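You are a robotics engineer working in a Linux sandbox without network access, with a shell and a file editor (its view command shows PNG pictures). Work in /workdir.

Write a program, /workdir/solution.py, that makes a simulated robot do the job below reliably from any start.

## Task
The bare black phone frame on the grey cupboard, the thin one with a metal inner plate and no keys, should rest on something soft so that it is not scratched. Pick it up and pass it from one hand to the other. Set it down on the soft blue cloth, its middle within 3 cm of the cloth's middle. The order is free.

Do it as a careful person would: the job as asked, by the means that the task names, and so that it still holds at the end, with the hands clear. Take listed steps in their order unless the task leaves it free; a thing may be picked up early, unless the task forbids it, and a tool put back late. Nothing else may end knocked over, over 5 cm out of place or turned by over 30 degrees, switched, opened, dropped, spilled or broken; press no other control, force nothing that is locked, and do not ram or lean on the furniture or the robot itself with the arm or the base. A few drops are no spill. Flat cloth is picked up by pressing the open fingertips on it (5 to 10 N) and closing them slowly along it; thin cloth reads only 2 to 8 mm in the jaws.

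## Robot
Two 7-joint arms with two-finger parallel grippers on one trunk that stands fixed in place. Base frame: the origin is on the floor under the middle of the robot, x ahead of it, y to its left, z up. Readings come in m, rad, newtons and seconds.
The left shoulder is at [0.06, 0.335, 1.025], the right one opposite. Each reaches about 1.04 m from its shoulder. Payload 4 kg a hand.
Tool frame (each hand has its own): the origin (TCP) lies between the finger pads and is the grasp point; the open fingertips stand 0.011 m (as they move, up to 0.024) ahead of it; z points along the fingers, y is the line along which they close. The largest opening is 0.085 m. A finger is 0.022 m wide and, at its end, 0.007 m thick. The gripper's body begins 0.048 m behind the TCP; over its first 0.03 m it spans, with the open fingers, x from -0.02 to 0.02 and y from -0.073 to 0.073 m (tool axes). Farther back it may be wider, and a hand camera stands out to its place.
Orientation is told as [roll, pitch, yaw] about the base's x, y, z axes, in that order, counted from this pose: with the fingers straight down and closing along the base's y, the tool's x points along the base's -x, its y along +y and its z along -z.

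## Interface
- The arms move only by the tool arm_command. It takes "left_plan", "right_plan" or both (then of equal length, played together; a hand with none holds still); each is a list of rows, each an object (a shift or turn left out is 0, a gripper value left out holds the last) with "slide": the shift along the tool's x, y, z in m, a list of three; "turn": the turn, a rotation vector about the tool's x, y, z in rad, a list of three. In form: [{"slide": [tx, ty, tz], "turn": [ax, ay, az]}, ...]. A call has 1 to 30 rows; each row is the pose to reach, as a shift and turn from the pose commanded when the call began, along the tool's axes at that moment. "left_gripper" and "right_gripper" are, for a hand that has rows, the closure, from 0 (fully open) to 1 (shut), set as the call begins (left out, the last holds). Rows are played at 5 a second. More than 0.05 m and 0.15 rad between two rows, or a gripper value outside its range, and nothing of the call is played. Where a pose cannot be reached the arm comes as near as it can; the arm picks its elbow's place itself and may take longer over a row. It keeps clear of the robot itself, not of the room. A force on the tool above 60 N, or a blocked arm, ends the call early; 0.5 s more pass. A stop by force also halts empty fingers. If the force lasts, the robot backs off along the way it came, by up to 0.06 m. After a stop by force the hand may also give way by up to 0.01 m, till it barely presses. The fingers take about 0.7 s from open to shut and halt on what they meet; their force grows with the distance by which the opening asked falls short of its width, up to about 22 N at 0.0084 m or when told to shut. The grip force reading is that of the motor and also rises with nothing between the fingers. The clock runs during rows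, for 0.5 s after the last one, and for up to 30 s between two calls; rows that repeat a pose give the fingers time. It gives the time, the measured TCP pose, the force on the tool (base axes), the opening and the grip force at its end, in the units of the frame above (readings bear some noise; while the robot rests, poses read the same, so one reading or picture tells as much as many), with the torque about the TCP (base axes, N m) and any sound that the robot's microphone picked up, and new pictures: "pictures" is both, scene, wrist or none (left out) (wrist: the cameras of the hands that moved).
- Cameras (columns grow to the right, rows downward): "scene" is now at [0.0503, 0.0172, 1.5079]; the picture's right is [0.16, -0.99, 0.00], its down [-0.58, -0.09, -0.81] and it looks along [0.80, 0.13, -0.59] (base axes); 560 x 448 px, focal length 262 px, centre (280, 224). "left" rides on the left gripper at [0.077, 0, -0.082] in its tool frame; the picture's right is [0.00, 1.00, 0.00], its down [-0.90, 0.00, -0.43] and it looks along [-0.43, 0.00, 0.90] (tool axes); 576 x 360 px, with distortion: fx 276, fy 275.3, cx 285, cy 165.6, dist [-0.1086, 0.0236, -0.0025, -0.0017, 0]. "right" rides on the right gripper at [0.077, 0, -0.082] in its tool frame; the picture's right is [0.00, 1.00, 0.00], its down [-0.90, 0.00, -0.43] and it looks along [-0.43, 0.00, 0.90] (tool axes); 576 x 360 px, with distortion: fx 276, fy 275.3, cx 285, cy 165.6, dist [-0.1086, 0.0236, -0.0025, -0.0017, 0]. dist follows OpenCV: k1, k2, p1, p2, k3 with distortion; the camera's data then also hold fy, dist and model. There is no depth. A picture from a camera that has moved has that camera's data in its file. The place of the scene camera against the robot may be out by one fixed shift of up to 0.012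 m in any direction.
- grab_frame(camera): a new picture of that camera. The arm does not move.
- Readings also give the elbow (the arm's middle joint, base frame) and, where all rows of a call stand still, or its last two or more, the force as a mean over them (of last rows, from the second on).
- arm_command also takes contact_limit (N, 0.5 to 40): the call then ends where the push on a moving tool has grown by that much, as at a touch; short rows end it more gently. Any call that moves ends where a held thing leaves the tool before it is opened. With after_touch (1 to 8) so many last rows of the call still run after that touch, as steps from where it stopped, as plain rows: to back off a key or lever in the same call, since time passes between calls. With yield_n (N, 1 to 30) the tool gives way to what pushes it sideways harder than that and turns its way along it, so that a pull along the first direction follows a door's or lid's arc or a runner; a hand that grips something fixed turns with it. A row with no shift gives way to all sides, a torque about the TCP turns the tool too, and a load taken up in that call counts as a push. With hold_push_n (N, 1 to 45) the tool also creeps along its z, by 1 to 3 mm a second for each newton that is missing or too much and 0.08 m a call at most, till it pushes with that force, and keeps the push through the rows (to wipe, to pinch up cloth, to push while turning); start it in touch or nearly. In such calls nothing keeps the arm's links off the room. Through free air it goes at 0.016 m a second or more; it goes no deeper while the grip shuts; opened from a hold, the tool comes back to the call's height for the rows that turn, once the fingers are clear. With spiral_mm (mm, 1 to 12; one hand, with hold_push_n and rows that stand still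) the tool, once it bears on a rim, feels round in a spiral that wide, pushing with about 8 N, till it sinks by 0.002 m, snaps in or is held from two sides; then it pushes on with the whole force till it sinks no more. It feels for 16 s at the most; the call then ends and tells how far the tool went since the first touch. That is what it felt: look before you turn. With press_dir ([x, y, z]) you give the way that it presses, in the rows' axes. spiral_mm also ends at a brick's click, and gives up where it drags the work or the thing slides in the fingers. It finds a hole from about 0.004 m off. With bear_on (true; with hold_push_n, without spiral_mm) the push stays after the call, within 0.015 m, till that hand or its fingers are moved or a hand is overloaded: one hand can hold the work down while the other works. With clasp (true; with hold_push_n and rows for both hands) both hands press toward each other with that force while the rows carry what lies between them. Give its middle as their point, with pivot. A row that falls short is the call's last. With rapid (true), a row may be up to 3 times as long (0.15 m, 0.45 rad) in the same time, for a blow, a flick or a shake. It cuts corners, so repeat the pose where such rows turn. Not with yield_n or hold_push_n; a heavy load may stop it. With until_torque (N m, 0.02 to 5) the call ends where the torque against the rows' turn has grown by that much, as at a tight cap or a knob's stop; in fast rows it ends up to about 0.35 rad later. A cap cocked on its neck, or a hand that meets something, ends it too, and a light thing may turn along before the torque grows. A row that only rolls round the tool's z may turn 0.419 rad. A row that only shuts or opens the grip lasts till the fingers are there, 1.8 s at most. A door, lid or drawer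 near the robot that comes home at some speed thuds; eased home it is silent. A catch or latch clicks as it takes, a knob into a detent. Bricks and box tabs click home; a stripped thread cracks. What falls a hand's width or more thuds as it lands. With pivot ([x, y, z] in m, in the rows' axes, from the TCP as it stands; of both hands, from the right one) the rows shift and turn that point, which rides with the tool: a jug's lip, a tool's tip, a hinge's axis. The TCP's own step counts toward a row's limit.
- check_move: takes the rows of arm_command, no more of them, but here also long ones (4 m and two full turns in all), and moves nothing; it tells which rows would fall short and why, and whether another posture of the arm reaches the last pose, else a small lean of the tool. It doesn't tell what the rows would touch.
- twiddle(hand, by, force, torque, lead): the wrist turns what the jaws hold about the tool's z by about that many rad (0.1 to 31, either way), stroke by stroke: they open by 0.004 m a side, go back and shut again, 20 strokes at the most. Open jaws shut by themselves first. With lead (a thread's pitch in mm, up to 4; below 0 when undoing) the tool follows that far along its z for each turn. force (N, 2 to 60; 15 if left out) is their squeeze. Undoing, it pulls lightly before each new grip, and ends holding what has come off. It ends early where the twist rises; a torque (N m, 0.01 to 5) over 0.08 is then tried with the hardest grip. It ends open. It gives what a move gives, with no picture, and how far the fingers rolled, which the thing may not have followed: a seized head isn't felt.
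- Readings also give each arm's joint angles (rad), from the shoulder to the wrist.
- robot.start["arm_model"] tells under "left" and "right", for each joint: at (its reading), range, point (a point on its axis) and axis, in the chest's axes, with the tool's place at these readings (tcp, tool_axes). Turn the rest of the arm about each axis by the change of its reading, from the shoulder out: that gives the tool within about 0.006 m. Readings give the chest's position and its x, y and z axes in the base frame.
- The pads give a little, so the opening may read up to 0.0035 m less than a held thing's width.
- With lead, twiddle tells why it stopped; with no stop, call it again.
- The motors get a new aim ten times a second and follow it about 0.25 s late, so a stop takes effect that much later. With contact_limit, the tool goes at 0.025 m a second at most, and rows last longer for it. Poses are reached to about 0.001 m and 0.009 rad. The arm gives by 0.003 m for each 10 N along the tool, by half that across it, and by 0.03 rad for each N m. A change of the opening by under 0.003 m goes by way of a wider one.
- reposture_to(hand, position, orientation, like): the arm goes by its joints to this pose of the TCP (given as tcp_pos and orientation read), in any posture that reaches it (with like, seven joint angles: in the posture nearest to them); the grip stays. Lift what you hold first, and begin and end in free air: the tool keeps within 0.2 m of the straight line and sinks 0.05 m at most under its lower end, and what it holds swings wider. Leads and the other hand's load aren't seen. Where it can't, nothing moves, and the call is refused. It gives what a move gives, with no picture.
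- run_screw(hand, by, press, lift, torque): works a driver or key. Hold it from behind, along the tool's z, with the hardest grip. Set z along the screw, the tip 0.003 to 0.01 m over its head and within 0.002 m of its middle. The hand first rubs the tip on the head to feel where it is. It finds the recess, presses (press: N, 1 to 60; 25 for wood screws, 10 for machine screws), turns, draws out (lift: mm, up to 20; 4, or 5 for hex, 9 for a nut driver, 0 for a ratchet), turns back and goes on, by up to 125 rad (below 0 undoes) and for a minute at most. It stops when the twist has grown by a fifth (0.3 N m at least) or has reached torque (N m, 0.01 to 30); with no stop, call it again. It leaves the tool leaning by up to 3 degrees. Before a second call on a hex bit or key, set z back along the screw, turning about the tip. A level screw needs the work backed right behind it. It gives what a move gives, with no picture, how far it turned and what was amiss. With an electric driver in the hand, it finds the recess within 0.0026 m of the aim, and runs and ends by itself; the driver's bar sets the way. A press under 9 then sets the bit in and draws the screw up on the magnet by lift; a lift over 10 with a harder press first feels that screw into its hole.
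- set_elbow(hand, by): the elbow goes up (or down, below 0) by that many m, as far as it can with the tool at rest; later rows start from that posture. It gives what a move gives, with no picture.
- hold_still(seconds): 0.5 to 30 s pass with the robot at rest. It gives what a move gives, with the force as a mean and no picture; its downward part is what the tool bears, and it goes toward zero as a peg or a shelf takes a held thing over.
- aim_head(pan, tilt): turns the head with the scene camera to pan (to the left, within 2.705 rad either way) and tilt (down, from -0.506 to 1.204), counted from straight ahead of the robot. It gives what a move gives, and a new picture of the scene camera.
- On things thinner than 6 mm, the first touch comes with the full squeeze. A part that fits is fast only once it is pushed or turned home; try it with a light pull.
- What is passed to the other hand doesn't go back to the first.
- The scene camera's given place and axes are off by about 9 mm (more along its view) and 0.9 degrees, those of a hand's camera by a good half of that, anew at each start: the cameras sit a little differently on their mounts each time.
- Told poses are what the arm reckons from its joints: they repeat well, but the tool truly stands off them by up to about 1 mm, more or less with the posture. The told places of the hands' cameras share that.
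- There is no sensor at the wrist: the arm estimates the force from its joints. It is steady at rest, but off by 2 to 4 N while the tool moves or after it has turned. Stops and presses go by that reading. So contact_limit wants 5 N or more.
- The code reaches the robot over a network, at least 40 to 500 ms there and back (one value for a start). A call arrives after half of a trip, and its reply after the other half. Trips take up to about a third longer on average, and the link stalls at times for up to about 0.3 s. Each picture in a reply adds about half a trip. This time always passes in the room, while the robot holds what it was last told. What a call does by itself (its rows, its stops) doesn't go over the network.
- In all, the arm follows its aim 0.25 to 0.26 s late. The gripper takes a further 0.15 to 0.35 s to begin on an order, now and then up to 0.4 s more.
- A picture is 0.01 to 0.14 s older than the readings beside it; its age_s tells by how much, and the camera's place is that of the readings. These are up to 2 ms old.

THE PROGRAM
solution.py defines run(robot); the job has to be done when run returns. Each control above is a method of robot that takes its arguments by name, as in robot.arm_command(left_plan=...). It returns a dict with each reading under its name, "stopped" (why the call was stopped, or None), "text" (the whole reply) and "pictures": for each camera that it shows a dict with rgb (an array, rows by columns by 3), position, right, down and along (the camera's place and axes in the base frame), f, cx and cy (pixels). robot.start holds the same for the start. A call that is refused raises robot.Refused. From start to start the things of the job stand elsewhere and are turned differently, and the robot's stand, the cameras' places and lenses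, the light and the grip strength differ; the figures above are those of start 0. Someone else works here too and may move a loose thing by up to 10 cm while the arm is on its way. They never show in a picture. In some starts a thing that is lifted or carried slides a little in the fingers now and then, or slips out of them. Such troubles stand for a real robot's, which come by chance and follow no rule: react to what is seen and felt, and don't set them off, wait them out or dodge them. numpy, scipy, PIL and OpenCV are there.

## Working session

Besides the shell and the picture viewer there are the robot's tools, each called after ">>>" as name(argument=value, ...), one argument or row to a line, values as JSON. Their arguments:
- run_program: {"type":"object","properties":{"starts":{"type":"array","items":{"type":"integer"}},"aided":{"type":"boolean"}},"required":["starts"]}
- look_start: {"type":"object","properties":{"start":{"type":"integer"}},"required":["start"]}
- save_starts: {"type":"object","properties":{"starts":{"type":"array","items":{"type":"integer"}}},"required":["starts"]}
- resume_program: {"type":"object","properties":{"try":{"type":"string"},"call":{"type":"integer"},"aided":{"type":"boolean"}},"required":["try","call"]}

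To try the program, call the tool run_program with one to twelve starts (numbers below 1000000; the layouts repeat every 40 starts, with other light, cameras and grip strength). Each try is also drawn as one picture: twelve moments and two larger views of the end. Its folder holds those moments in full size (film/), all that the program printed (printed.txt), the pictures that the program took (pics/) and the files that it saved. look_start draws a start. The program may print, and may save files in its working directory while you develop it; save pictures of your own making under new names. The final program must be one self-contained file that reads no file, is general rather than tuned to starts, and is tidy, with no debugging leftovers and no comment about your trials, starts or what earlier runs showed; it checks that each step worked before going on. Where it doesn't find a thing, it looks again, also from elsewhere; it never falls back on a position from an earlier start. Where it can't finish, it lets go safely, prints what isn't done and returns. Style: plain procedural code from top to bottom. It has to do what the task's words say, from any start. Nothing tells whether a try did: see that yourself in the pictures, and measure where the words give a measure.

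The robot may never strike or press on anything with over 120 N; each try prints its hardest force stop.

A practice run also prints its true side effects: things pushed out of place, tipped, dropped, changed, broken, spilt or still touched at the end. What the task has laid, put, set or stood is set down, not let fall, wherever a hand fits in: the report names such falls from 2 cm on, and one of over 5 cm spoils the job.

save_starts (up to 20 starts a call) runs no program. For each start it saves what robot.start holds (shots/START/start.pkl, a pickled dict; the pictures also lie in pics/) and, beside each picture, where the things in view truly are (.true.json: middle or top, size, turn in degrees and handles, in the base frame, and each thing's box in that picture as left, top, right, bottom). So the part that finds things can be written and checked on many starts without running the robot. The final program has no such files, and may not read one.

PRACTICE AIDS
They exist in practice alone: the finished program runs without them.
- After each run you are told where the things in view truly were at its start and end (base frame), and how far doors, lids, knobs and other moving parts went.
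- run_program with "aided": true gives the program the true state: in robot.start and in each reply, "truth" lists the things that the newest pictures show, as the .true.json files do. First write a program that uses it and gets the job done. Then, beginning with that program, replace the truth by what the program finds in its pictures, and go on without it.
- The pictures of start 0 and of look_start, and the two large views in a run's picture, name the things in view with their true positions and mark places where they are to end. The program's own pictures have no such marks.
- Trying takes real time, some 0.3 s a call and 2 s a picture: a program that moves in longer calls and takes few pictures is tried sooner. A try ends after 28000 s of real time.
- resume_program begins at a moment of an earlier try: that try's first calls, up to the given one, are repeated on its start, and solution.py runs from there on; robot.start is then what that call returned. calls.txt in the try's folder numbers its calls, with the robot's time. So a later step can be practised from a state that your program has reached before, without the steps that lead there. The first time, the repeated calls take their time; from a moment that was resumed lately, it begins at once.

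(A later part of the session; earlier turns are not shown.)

>>> run_program(
  starts=[6020,6061,6102,6143,6184,6225,6266,6307,6348,6389],
)

```text
start 6020: the program ran to its end; ended at 139 s after 73 calls; force stops 0; side effects: none; picture: runs/023_start6020/film.png
truly, at the start (base frame, m): phone frame middle [0.74, 0.231, 0.803], turned -90.0 degrees; wiping cloth middle [0.674, -0.073, 0.803], its own corners [[0.6, -0.004, 0.805], [0.606, -0.141, 0.803], [0.743, -0.14, 0.803], [0.737, -0.002, 0.803]], 100% lying open; steel dish middle [0.68, -0.24, 0.818], turned -90.0 degrees; flat battery middle [0.774, 0.31, 0.802], turned -94.0 degrees; new battery middle [0.774, 0.4, 0.802], turned -84.0 degrees
truly, at the end (base frame, m): phone frame middle [0.673, -0.073, 0.808], turned 90.0 degrees; wiping cloth middle [0.673, -0.072, 0.803], its own corners [[0.599, -0.004, 0.805], [0.605, -0.141, 0.803], [0.742, -0.14, 0.803], [0.737, -0.002, 0.803]], 100% lying open; steel dish middle [0.68, -0.24, 0.818], turned -90.0 degrees; flat battery middle [0.774, 0.31, 0.802], turned -94.0 degrees; buzzers drawer middle [0.919, 0.126, 1.026], slid to 0.0 (shut 0.0, open 0.113); speakers drawer middle [0.919, 0.215, 1.026], slid to -0.0 (shut 0.0, open 0.113); shields drawer middle [0.919, 0.126, 0.974], slid to -0.0 (shut 0.0, open 0.113); flex strips drawer middle [0.919, 0.215, 0.974], slid to 0.0 (shut 0.0, open 0.113); antenna board middle [0.915, 0.201, 0.914], turned -15.0 degrees; sockets drawer middle [0.919, 0.126, 0.922], slid to -0.0 (shut 0.0, open 0.113); antennas drawer middle [0.919, 0.215, 0.922], slid to -0.0 (shut 0.0, open 0.113); earphone socket middle [0.915, 0.112, 0.915], turned 22.0 degrees; sim trays drawer middle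 [0.919, 0.304, 1.026], slid to 0.0 (shut 0.0, open 0.113); ports drawer middle [0.919, 0.304, 0.974], slid to 0.0 (shut 0.0, open 0.113); picks drawer middle [0.919, 0.126, 0.87], slid to 0.0 (shut 0.0, open 0.113); lenses drawer middle [0.919, 0.215, 0.87], slid to -0.0 (shut 0.0, open 0.113)
truly, parts that move: buzzers drawer slides from 0 (shut) to 113 (open) mm: 0 at the start, 0 to 0 on the way, 0 at the end; speakers drawer slides from 0 (shut) to 113 (open) mm: -0 at the start, -0 to -0 on the way, -0 at the end; shields drawer slides from 0 (shut) to 113 (open) mm: -0 at the start, -0 to -0 on the way, -0 at the end; flex strips drawer slides from 0 (shut) to 113 (open) mm: 0 at the start, 0 to 0 on the way, 0 at the end; sockets drawer slides from 0 (shut) to 113 (open) mm: -0 at the start, -0 to -0 on the way, -0 at the end; antennas drawer slides from 0 (shut) to 113 (open) mm: -0 at the start, -0 to -0 on the way, -0 at the end; sim trays drawer slides from 0 (shut) to 113 (open) mm: 0 at the start, 0 to 0 on the way, 0 at the end; ports drawer slides from 0 (shut) to 113 (open) mm: 0 at the start, 0 to 0 on the way, 0 at the end
Setback: the frame is no longer under the hand
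Done: the frame changed hands and lies 0.4 cm from the cloth's middle.

start 6061: the program ran to its end; ended at 135 s after 87 calls; force stops 0; side effects: none; picture: runs/023_start6061/film.png
truly, at the start (base frame, m): phone frame middle [0.777, 0.134, 0.803], turned -90.0 degrees; wiping cloth middle [0.774, -0.123, 0.803], its own corners [[0.7, -0.054, 0.805], [0.706, -0.191, 0.803], [0.843, -0.19, 0.803], [0.837, -0.052, 0.803]], 100% lying open; steel dish middle [0.78, -0.29, 0.818], turned -90.0 degrees; flat battery middle [0.853, 0.26, 0.802], turned -94.0 degrees
truly, at the end (base frame, m): phone frame middle [0.774, -0.124, 0.808], turned 90.0 degrees; wiping cloth middle [0.773, -0.123, 0.803], its own corners [[0.7, -0.054, 0.805], [0.705, -0.192, 0.803], [0.843, -0.191, 0.803], [0.837, -0.053, 0.803]], 100% lying open; steel dish middle [0.78, -0.29, 0.818], turned -90.0 degrees; flat battery middle [0.853, 0.26, 0.802], turned -94.0 degrees; new battery middle [0.853, 0.35, 0.802], turned -84.0 degrees; speakers drawer middle [1.019, 0.165, 1.026], slid to -0.0 (shut 0.0, open 0.113); flex strips drawer middle [1.019, 0.165, 0.974], slid to 0.0 (shut 0.0, open 0.113); sim trays drawer middle [1.019, 0.254, 1.026], slid to 0.0 (shut 0.0, open 0.113); buzzers drawer middle [1.019, 0.076, 1.026], slid to 0.0 (shut 0.0, open 0.113); ports drawer middle [1.019, 0.254, 0.974], slid to 0.0 (shut 0.0, open 0.113)
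truly, parts that move: speakers drawer slides from 0 (shut) to 113 (open) mm: -0 at the start, -0 to -0 on the way, -0 at the end; flex strips drawer slides from 0 (shut) to 113 (open) mm: 0 at the start, 0 to 0 on the way, 0 at the end; sim trays drawer slides from 0 (shut) to 113 (open) mm: 0 at the start, 0 to 0 on the way, 0 at the end; buzzers drawer slides from 0 (shut) to 113 (open) mm: 0 at the start, 0 to 0 on the way, 0 at the end; ports drawer slides from 0 (shut) to 113 (open) mm: 0 at the start, 0 to 0 on the way, 0 at the end; antennas drawer slides from 0 (shut) to 113 (open) mm: -0 at the start, -0 to -0 on the way, -0 at the end; sockets drawer slides from 0 (shut) to 113 (open) mm: -0 at the start, -0 to -0 on the way, -0 at the end; lenses drawer slides from 0 (shut) to 113 (open) mm: -0 at the start, -0 to -0 on the way, -0 at the end
Setback: stopped in row 8 (left hand): the held thing left the tool; the commanded pose is now the measured one
Done: the frame changed hands and lies 0.4 cm from the cloth's middle.

start 6102: the program ran to its end; ended at 112 s after 61 calls; force stops 0; side effects: none; picture: runs/023_start6102/film.png
truly, at the start (base frame, m): phone frame middle [0.719, 0.122, 0.803], turned -90.0 degrees; wiping cloth middle [0.724, -0.123, 0.803], its own corners [[0.65, -0.054, 0.805], [0.656, -0.191, 0.803], [0.793, -0.19, 0.803], [0.787, -0.052, 0.803]], 100% lying open; steel dish middle [0.73, -0.29, 0.818], turned -90.0 degrees; flat battery middle [0.803, 0.26, 0.802], turned -94.0 degrees; new battery middle [0.803, 0.35, 0.802], turned -84.0 degrees
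truly, at the end (base frame, m): phone frame middle [0.723, -0.123, 0.808], turned 91.0 degrees; wiping cloth middle [0.722, -0.124, 0.803], its own corners [[0.648, -0.056, 0.805], [0.655, -0.194, 0.803], [0.793, -0.189, 0.803], [0.785, -0.052, 0.803]], 100% lying open; steel dish middle [0.73, -0.29, 0.818], turned -90.0 degrees; flat battery middle [0.803, 0.26, 0.802], turned -94.0 degrees; new battery middle [0.803, 0.35, 0.802], turned -84.0 degrees; speakers drawer middle [0.969, 0.165, 1.026], slid to -0.0 (shut 0.0, open 0.113); flex strips drawer middle [0.969, 0.165, 0.974], slid to 0.0 (shut 0.0, open 0.113); sim trays drawer middle [0.969, 0.254, 1.026], slid to 0.0 (shut 0.0, open 0.113); buzzers drawer middle [0.969, 0.076, 1.026], slid to 0.0 (shut 0.0, open 0.113); ports drawer middle [0.969, 0.254, 0.974], slid to 0.0 (shut 0.0, open 0.113); antennas drawer middle [0.969, 0.165, 0.922], slid to -0.0 (shut 0.0, open 0.113); shields drawer middle [0.969, 0.076, 0.974], slid to -0.0 (shut 0.0, open 0.113); mics drawer middle [0.969, 0.254, 0.922], slid to 0.0 (shut 0.0, open 0.113); sockets drawer middle [0.969, 0.076, 0.922], slid to -0.0 (shut 0.0, open 0.113); lenses drawer middle [0.969, 0.165, 0.87], slid to -0.0 (shut 0.0, open 0.113); camera lens cover middle [0.965, 0.151, 0.861], turned 133.0 degrees
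truly, parts that move: speakers drawer slides from 0 (shut) to 113 (open) mm: -0 at the start, -0 to -0 on the way, -0 at the end; flex strips drawer slides from 0 (shut) to 113 (open) mm: 0 at the start, 0 to 0 on the way, 0 at the end; sim trays drawer slides from 0 (shut) to 113 (open) mm: 0 at the start, 0 to 0 on the way, 0 at the end; buzzers drawer slides from 0 (shut) to 113 (open) mm: 0 at the start, 0 to 0 on the way, 0 at the end; ports drawer slides from 0 (shut) to 113 (open) mm: 0 at the start, 0 to 0 on the way, 0 at the end; antennas drawer slides from 0 (shut) to 113 (open) mm: -0 at the start, -0 to -0 on the way, -0 at the end; shields drawer slides from 0 (shut) to 113 (open) mm: -0 at the start, -0 to -0 on the way, -0 at the end; mics drawer slides from 0 (shut) to 113 (open) mm: 0 at the start, 0 to 0 on the way, 0 at the end
Done: the frame changed hands and lies 0.5 cm from the cloth's middle.

start 6143: the program ran to its end; ended at 110 s after 64 calls; force stops 0; side effects: none; picture: runs/023_start6143/film.png
truly, at the start (base frame, m): phone frame middle [0.836, 0.135, 0.803], turned -90.0 degrees; wiping cloth middle [0.774, -0.073, 0.803], its own corners [[0.7, -0.004, 0.805], [0.706, -0.141, 0.803], [0.843, -0.14, 0.803], [0.837, -0.002, 0.803]], 100% lying open; steel dish middle [0.78, -0.24, 0.818], turned -90.0 degrees; flat battery middle [0.88, 0.31, 0.802], turned -94.0 degrees
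truly, at the end (base frame, m): phone frame middle [0.772, -0.072, 0.808], turned 89.0 degrees; wiping cloth middle [0.773, -0.073, 0.803], its own corners [[0.7, -0.005, 0.805], [0.707, -0.142, 0.803], [0.844, -0.139, 0.803], [0.837, -0.001, 0.803]], 100% lying open; steel dish middle [0.78, -0.24, 0.818], turned -90.0 degrees; flat battery middle [0.88, 0.31, 0.802], turned -94.0 degrees; buzzers drawer middle [1.019, 0.126, 1.026], slid to 0.0 (shut 0.0, open 0.113); speakers drawer middle [1.019, 0.215, 1.026], slid to -0.0 (shut 0.0, open 0.113); new battery middle [0.88, 0.4, 0.802], turned -84.0 degrees; shields drawer middle [1.019, 0.126, 0.974], slid to -0.0 (shut 0.0, open 0.113); flex strips drawer middle [1.019, 0.215, 0.974], slid to 0.0 (shut 0.0, open 0.113)
truly, parts that move: buzzers drawer slides from 0 (shut) to 113 (open) mm: 0 at the start, 0 to 0 on the way, 0 at the end; speakers drawer slides from 0 (shut) to 113 (open) mm: -0 at the start, -0 to -0 on the way, -0 at the end; shields drawer slides from 0 (shut) to 113 (open) mm: -0 at the start, -0 to -0 on the way, -0 at the end; flex strips drawer slides from 0 (shut) to 113 (open) mm: 0 at the start, 0 to 0 on the way, 0 at the end; sockets drawer slides from 0 (shut) to 113 (open) mm: -0 at the start, -0 to -0 on the way, -0 at the end; picks drawer slides from 0 (shut) to 113 (open) mm: 0 at the start, 0 to 0 on the way, 0 at the end; antennas drawer slides from 0 (shut) to 113 (open) mm: -0 at the start, -0 to -0 on the way, -0 at the end; lenses drawer slides from 0 (shut) to 113 (open) mm: -0 at the start, -0 to -0 on the way, -0 at the end
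Done: the frame changed hands and lies 0.4 cm from the cloth's middle.

start 6184: the program ran to its end; ended at 99 s after 62 calls; force stops 0; side effects: none; picture: runs/023_start6184/film.png
truly, at the start (base frame, m): phone frame middle [0.827, 0.193, 0.803], turned -90.0 degrees; wiping cloth middle [0.724, -0.072, 0.803], its own corners [[0.65, -0.004, 0.805], [0.656, -0.141, 0.803], [0.793, -0.14, 0.803], [0.787, -0.002, 0.803]], 100% lying open; flat battery middle [0.795, 0.31, 0.802], turned -94.0 degrees; steel dish middle [0.73, -0.24, 0.818], turned -90.0 degrees; new battery middle [0.795, 0.4, 0.802], turned -84.0 degrees
truly, at the end (base frame, m): phone frame middle [0.724, -0.073, 0.808], turned 90.0 degrees; wiping cloth middle [0.723, -0.073, 0.803], its own corners [[0.65, -0.004, 0.805], [0.656, -0.142, 0.803], [0.793, -0.14, 0.803], [0.787, -0.002, 0.803]], 100% lying open; steel dish middle [0.73, -0.24, 0.818], turned -90.0 degrees; flat battery middle [0.795, 0.31, 0.802], turned -94.0 degrees; new battery middle [0.795, 0.4, 0.802], turned -84.0 degrees; buzzers drawer middle [0.969, 0.127, 1.026], slid to 0.0 (shut 0.0, open 0.113); speakers drawer middle [0.969, 0.216, 1.026], slid to -0.0 (shut 0.0, open 0.113); shields drawer middle [0.969, 0.127, 0.974], slid to -0.0 (shut 0.0, open 0.113); flex strips drawer middle [0.969, 0.216, 0.974], slid to 0.0 (shut 0.0, open 0.113); sockets drawer middle [0.969, 0.127, 0.922], slid to -0.0 (shut 0.0, open 0.113); antennas drawer middle [0.969, 0.216, 0.922], slid to -0.0 (shut 0.0, open 0.113); sim trays drawer middle [0.969, 0.305, 1.026], slid to 0.0 (shut 0.0, open 0.113); ports drawer middle [0.969, 0.305, 0.974], slid to 0.0 (shut 0.0, open 0.113); battery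 charger middle [0.89, -0.01, 0.813], turned -90.0 degrees; camera lens cover middle [0.965, 0.202, 0.861], turned 133.0 degrees; picks drawer middle [0.969, 0.127, 0.87], slid to 0.0 (shut 0.0, open 0.113)
truly, parts that move: buzzers drawer slides from 0 (shut) to 113 (open) mm: 0 at the start, 0 to 0 on the way, 0 at the end; speakers drawer slides from 0 (shut) to 113 (open) mm: -0 at the start, -0 to -0 on the way, -0 at the end; shields drawer slides from 0 (shut) to 113 (open) mm: -0 at the start, -0 to -0 on the way, -0 at the end; flex strips drawer slides from 0 (shut) to 113 (open) mm: 0 at the start, 0 to 0 on the way, 0 at the end; sockets drawer slides from 0 (shut) to 113 (open) mm: -0 at the start, -0 to -0 on the way, -0 at the end; antennas drawer slides from 0 (shut) to 113 (open) mm: -0 at the start, -0 to -0 on the way, -0 at the end; picks drawer slides from 0 (shut) to 113 (open) mm: 0 at the start, 0 to 0 on the way, 0 at the end; lenses drawer slides from 0 (shut) to 113 (open) mm: -0 at the start, -0 to -0 on the way, -0 at the end
Done: the frame changed hands and lies 0.5 cm from the cloth's middle.

start 6225: the program ran to its end; ended at 96 s after 62 calls; force stops 0; side effects: none; picture: runs/023_start6225/film.png
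truly, at the start (base frame, m): phone frame middle [0.845, -0.011, 0.803], turned -90.0 degrees; wiping cloth middle [0.774, -0.173, 0.803], its own corners [[0.7, -0.104, 0.805], [0.706, -0.241, 0.803], [0.843, -0.24, 0.803], [0.837, -0.102, 0.803]], 100% lying open; steel dish middle [0.78, -0.34, 0.818], turned -90.0 degrees; flat battery middle [0.8, 0.157, 0.802], turned -94.0 degrees
truly, at the end (base frame, m): phone frame middle [0.773, -0.177, 0.808], turned 91.0 degrees; wiping cloth middle [0.771, -0.176, 0.803], its own corners [[0.697, -0.108, 0.805], [0.704, -0.245, 0.803], [0.841, -0.241, 0.803], [0.834, -0.104, 0.803]], 100% lying open; flat battery middle [0.8, 0.157, 0.802], turned -94.0 degrees; steel dish middle [0.78, -0.34, 0.818], turned -90.0 degrees; new battery middle [0.8, 0.247, 0.802], turned -84.0 degrees; sim trays drawer middle [1.019, 0.204, 1.026], slid to 0.0 (shut 0.0, open 0.113); speakers drawer middle [1.019, 0.115, 1.026], slid to -0.0 (shut 0.0, open 0.113); ports drawer middle [1.019, 0.204, 0.974], slid to 0.0 (shut 0.0, open 0.113); flex strips drawer middle [1.019, 0.115, 0.974], slid to 0.0 (shut 0.0, open 0.113)
truly, parts that move: sim trays drawer slides from 0 (shut) to 113 (open) mm: 0 at the start, 0 to 0 on the way, 0 at the end; speakers drawer slides from 0 (shut) to 113 (open) mm: -0 at the start, -0 to -0 on the way, -0 at the end; ports drawer slides from 0 (shut) to 113 (open) mm: 0 at the start, 0 to 0 on the way, 0 at the end; flex strips drawer slides from 0 (shut) to 113 (open) mm: 0 at the start, 0 to 0 on the way, 0 at the end; sockets drawer slides from 0 (shut) to 113 (open) mm: -0 at the start, -0 to -0 on the way, -0 at the end; picks drawer slides from 0 (shut) to 113 (open) mm: 0 at the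 start, 0 to 0 on the way, 0 at the end; shields drawer slides from 0 (shut) to 113 (open) mm: -0 at the start, -0 to -0 on the way, -0 at the end; odds drawer slides from 0 (shut) to 113 (open) mm: -0 at the start, -0 to -0 on the way, -0 at the end
Done: the frame changed hands and lies 0.3 cm from the cloth's middle.

start 6266: the program ran to its end; ended at 101 s after 61 calls; force stops 0; side effects: none; picture: runs/023_start6266/film.png
truly, at the start (base frame, m): phone frame middle [0.778, 0.085, 0.803], turned -90.0 degrees; wiping cloth middle [0.774, -0.072, 0.803], its own corners [[0.7, -0.004, 0.805], [0.706, -0.141, 0.803], [0.843, -0.14, 0.803], [0.837, -0.002, 0.803]], 100% lying open; steel dish middle [0.78, -0.24, 0.818], turned -90.0 degrees
truly, at the end (base frame, m): phone frame middle [0.773, -0.073, 0.808], turned 90.0 degrees; wiping cloth middle [0.773, -0.072, 0.803], its own corners [[0.7, -0.004, 0.805], [0.706, -0.142, 0.803], [0.843, -0.139, 0.803], [0.837, -0.001, 0.803]], 100% lying open; steel dish middle [0.78, -0.24, 0.818], turned -90.0 degrees; flat battery middle [0.8, 0.352, 0.802], turned -94.0 degrees; new battery middle [0.8, 0.442, 0.802], turned -84.0 degrees; buzzers drawer middle [1.019, 0.127, 1.026], slid to 0.0 (shut 0.0, open 0.113); speakers drawer middle [1.019, 0.216, 1.026], slid to -0.0 (shut 0.0, open 0.113); shields drawer middle [1.019, 0.127, 0.974], slid to -0.0 (shut 0.0, open 0.113); flex strips drawer middle [1.019, 0.216, 0.974], slid to 0.0 (shut 0.0, open 0.113)
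truly, parts that move: buzzers drawer slides from 0 (shut) to 113 (open) mm: 0 at the start, 0 to 0 on the way, 0 at the end; speakers drawer slides from 0 (shut) to 113 (open) mm: -0 at the start, -0 to -0 on the way, -0 at the end; shields drawer slides from 0 (shut) to 113 (open) mm: -0 at the start, -0 to -0 on the way, -0 at the end; flex strips drawer slides from 0 (shut) to 113 (open) mm: 0 at the start, 0 to 0 on the way, 0 at the end; sockets drawer slides from 0 (shut) to 113 (open) mm: -0 at the start, -0 to -0 on the way, -0 at the end; picks drawer slides from 0 (shut) to 113 (open) mm: 0 at the start, 0 to 0 on the way, 0 at the end; odds drawer slides from 0 (shut) to 113 (open) mm: -0 at the start, -0 to -0 on the way, -0 at the end; antennas drawer slides from 0 (shut) to 113 (open) mm: -0 at the start, -0 to -0 on the way, -0 at the end
Done: the frame changed hands and lies 0.6 cm from the cloth's middle.

start 6307: the program ran to its end; ended at 99 s after 65 calls; force stops 0; side effects: none; picture: runs/023_start6307/film.png
truly, at the start (base frame, m): phone frame middle [0.713, 0.228, 0.803], turned -90.0 degrees; wiping cloth middle [0.674, -0.072, 0.803], its own corners [[0.6, -0.004, 0.805], [0.606, -0.141, 0.803], [0.743, -0.14, 0.803], [0.737, -0.002, 0.803]], 100% lying open; steel dish middle [0.68, -0.24, 0.818], turned -90.0 degrees; flat battery middle [0.758, 0.31, 0.802], turned -94.0 degrees; new battery middle [0.758, 0.4, 0.802], turned -84.0 degrees; speakers drawer middle [0.919, 0.216, 1.026], slid to -0.0 (shut 0.0, open 0.113); battery charger middle [0.84, -0.01, 0.813], turned -90.0 degrees; flex strips drawer middle [0.919, 0.216, 0.974], slid to 0.0 (shut 0.0, open 0.113); sim trays drawer middle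 [0.919, 0.305, 1.026], slid to 0.0 (shut 0.0, open 0.113); ports drawer middle [0.919, 0.305, 0.974], slid to 0.0 (shut 0.0, open 0.113); buzzers drawer middle [0.919, 0.127, 1.026], slid to 0.0 (shut 0.0, open 0.113); antennas drawer middle [0.919, 0.216, 0.922], slid to -0.0 (shut 0.0, open 0.113); shields drawer middle [0.919, 0.127, 0.974], slid to -0.0 (shut 0.0, open 0.113); blue keypad phone middle [0.9, -0.17, 0.806], turned -90.0 degrees; mics drawer middle [0.919, 0.305, 0.922], slid to 0.0 (shut 0.0, open 0.113)
truly, at the end (base frame, m): phone frame middle [0.673, -0.073, 0.808], turned 90.0 degrees; wiping cloth middle [0.673, -0.072, 0.803], its own corners [[0.6, -0.004, 0.805], [0.606, -0.141, 0.803], [0.743, -0.14, 0.803], [0.737, -0.002, 0.803]], 100% lying open; steel dish middle [0.68, -0.24, 0.818], turned -90.0 degrees; flat battery middle [0.758, 0.31, 0.802], turned -94.0 degrees; buzzers drawer middle [0.919, 0.127, 1.026], slid to 0.0 (shut 0.0, open 0.113); speakers drawer middle [0.919, 0.216, 1.026], slid to -0.0 (shut 0.0, open 0.113); shields drawer middle [0.919, 0.127, 0.974], slid to -0.0 (shut 0.0, open 0.113); flex strips drawer middle [0.919, 0.216, 0.974], slid to 0.0 (shut 0.0, open 0.113); antenna board middle [0.915, 0.201, 0.914], turned -15.0 degrees; sockets drawer middle [0.919, 0.127, 0.922], slid to -0.0 (shut 0.0, open 0.113); antennas drawer middle [0.919, 0.216, 0.922], slid to -0.0 (shut 0.0, open 0.113); sim trays drawer middle [0.919, 0.305, 1.026], slid to 0.0 (shut 0.0, open 0.113); ports drawer middle [0.919, 0.305, 0.974], slid to 0.0 (shut 0.0, open 0.113); new battery middle [0.758, 0.4, 0.802], turned -84.0 degrees; picks drawer middle [0.919, 0.127, 0.87], slid to 0.0 (shut 0.0, open 0.113); lenses drawer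 middle [0.919, 0.216, 0.87], slid to -0.0 (shut 0.0, open 0.113)
truly, parts that move: speakers drawer slides from 0 (shut) to 113 (open) mm: -0 at the start, -0 to -0 on the way, -0 at the end; flex strips drawer slides from 0 (shut) to 113 (open) mm: 0 at the start, 0 to 0 on the way, 0 at the end; sim trays drawer slides from 0 (shut) to 113 (open) mm: 0 at the start, 0 to 0 on the way, 0 at the end; ports drawer slides from 0 (shut) to 113 (open) mm: 0 at the start, 0 to 0 on the way, 0 at the end; buzzers drawer slides from 0 (shut) to 113 (open) mm: 0 at the start, 0 to 0 on the way, 0 at the end; antennas drawer slides from 0 (shut) to 113 (open) mm: -0 at the start, -0 to -0 on the way, -0 at the end; shields drawer slides from 0 (shut) to 113 (open) mm: -0 at the start, -0 to -0 on the way, -0 at the end; mics drawer slides from 0 (shut) to 113 (open) mm: 0 at the start, 0 to 0 on the way, 0 at the end
Done: the frame changed hands and lies 0.6 cm from the cloth's middle.

start 6348: the program ran to its end; ended at 168 s after 104 calls; force stops 0; side effects: none; picture: runs/023_start6348/film.png
truly, at the start (base frame, m): phone frame middle [0.77, 0.118, 0.803], turned -90.0 degrees; wiping cloth middle [0.774, -0.072, 0.803], its own corners [[0.7, -0.004, 0.805], [0.706, -0.141, 0.803], [0.843, -0.14, 0.803], [0.837, -0.002, 0.803]], 100% lying open; steel dish middle [0.78, -0.24, 0.818], turned -90.0 degrees
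truly, at the end (base frame, m): phone frame middle [0.774, -0.075, 0.808], turned 91.0 degrees; wiping cloth middle [0.771, -0.075, 0.803], its own corners [[0.697, -0.009, 0.805], [0.705, -0.146, 0.803], [0.842, -0.14, 0.803], [0.834, -0.003, 0.803]], 100% lying open; steel dish middle [0.78, -0.24, 0.818], turned -90.0 degrees; flat battery middle [0.8, 0.352, 0.802], turned -94.0 degrees; new battery middle [0.8, 0.442, 0.802], turned -84.0 degrees; buzzers drawer middle [1.019, 0.127, 1.026], slid to 0.0 (shut 0.0, open 0.113); speakers drawer middle [1.019, 0.216, 1.026], slid to -0.0 (shut 0.0, open 0.113); shields drawer middle [1.019, 0.127, 0.974], slid to -0.0 (shut 0.0, open 0.113); flex strips drawer middle [1.019, 0.216, 0.974], slid to 0.0 (shut 0.0, open 0.113)
truly, parts that move: buzzers drawer slides from 0 (shut) to 113 (open) mm: 0 at the start, 0 to 0 on the way, 0 at the end; speakers drawer slides from 0 (shut) to 113 (open) mm: -0 at the start, -0 to -0 on the way, -0 at the end; shields drawer slides from 0 (shut) to 113 (open) mm: -0 at the start, -0 to -0 on the way, -0 at the end; flex strips drawer slides from 0 (shut) to 113 (open) mm: 0 at the start, 0 to 0 on the way, 0 at the end; sockets drawer slides from 0 (shut) to 113 (open) mm: -0 at the start, -0 to -0 on the way, -0 at the end; picks drawer slides from 0 (shut) to 113 (open) mm: 0 at the start, 0 to 0 on the way, 0 at the end; antennas drawer slides from 0 (shut) to 113 (open) mm: -0 at the start, -0 to -0 on the way, -0 at the end; odds drawer slides from 0 (shut) to 113 (open) mm: -0 at the start, -0 to -0 on the way, -0 at the end
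Setback: stopped in row 10 (left hand): the held thing left the tool; the commanded pose is now the measured one
Setback: stopped in row 1 (left hand): the held thing left the tool; the commanded pose is now the measured one
Done: the frame changed hands and lies 0.5 cm from the cloth's middle.

start 6389: the program ran to its end; ended at 103 s after 61 calls; force stops 0; side effects: none; picture: runs/023_start6389/film.png
truly, at the start (base frame, m): phone frame middle [0.717, 0.189, 0.803], turned -90.0 degrees; wiping cloth middle [0.674, -0.072, 0.803], its own corners [[0.6, -0.004, 0.805], [0.606, -0.141, 0.803], [0.743, -0.14, 0.803], [0.737, -0.002, 0.803]], 100% lying open; flat battery middle [0.661, 0.31, 0.802], turned -94.0 degrees; new battery middle [0.661, 0.4, 0.802], turned -84.0 degrees; steel dish middle [0.68, -0.24, 0.818], turned -90.0 degrees
truly, at the end (base frame, m): phone frame middle [0.672, -0.073, 0.808], turned 90.0 degrees; wiping cloth middle [0.673, -0.073, 0.803], its own corners [[0.6, -0.004, 0.805], [0.606, -0.142, 0.803], [0.743, -0.14, 0.803], [0.737, -0.002, 0.803]], 100% lying open; steel dish middle [0.68, -0.24, 0.818], turned -90.0 degrees; flat battery middle [0.661, 0.31, 0.802], turned -94.0 degrees; new battery middle [0.661, 0.4, 0.802], turned -84.0 degrees; buzzers drawer middle [0.919, 0.127, 1.026], slid to 0.0 (shut 0.0, open 0.113); speakers drawer middle [0.919, 0.216, 1.026], slid to -0.0 (shut 0.0, open 0.113); shields drawer middle [0.919, 0.127, 0.974], slid to -0.0 (shut 0.0, open 0.113); flex strips drawer middle [0.919, 0.216, 0.974], slid to 0.0 (shut 0.0, open 0.113); sockets drawer middle [0.919, 0.127, 0.922], slid to -0.0 (shut 0.0, open 0.113); antennas drawer middle [0.919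, 0.216, 0.922], slid to -0.0 (shut 0.0, open 0.113); sim trays drawer middle [0.919, 0.305, 1.026], slid to 0.0 (shut 0.0, open 0.113); ports drawer middle [0.919, 0.305, 0.974], slid to 0.0 (shut 0.0, open 0.113); picks drawer middle [0.919, 0.127, 0.87], slid to 0.0 (shut 0.0, open 0.113); lenses drawer middle [0.919, 0.216, 0.87], slid to -0.0 (shut 0.0, open 0.113); mics drawer middle [0.919, 0.305, 0.922], slid to 0.0 (shut 0.0, open 0.113)
truly, parts that move: buzzers drawer slides from 0 (shut) to 113 (open) mm: 0 at the start, 0 to 0 on the way, 0 at the end; speakers drawer slides from 0 (shut) to 113 (open) mm: -0 at the start, -0 to -0 on the way, -0 at the end; shields drawer slides from 0 (shut) to 113 (open) mm: -0 at the start, -0 to -0 on the way, -0 at the end; flex strips drawer slides from 0 (shut) to 113 (open) mm: 0 at the start, 0 to 0 on the way, 0 at the end; sockets drawer slides from 0 (shut) to 113 (open) mm: -0 at the start, -0 to -0 on the way, -0 at the end; antennas drawer slides from 0 (shut) to 113 (open) mm: -0 at the start, -0 to -0 on the way, -0 at the end; sim trays drawer slides from 0 (shut) to 113 (open) mm: 0 at the start, 0 to 0 on the way, 0 at the end; ports drawer slides from 0 (shut) to 113 (open) mm: 0 at the start, 0 to 0 on the way, 0 at the end
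Done: the frame changed hands and lies 0.6 cm from the cloth's middle.
```

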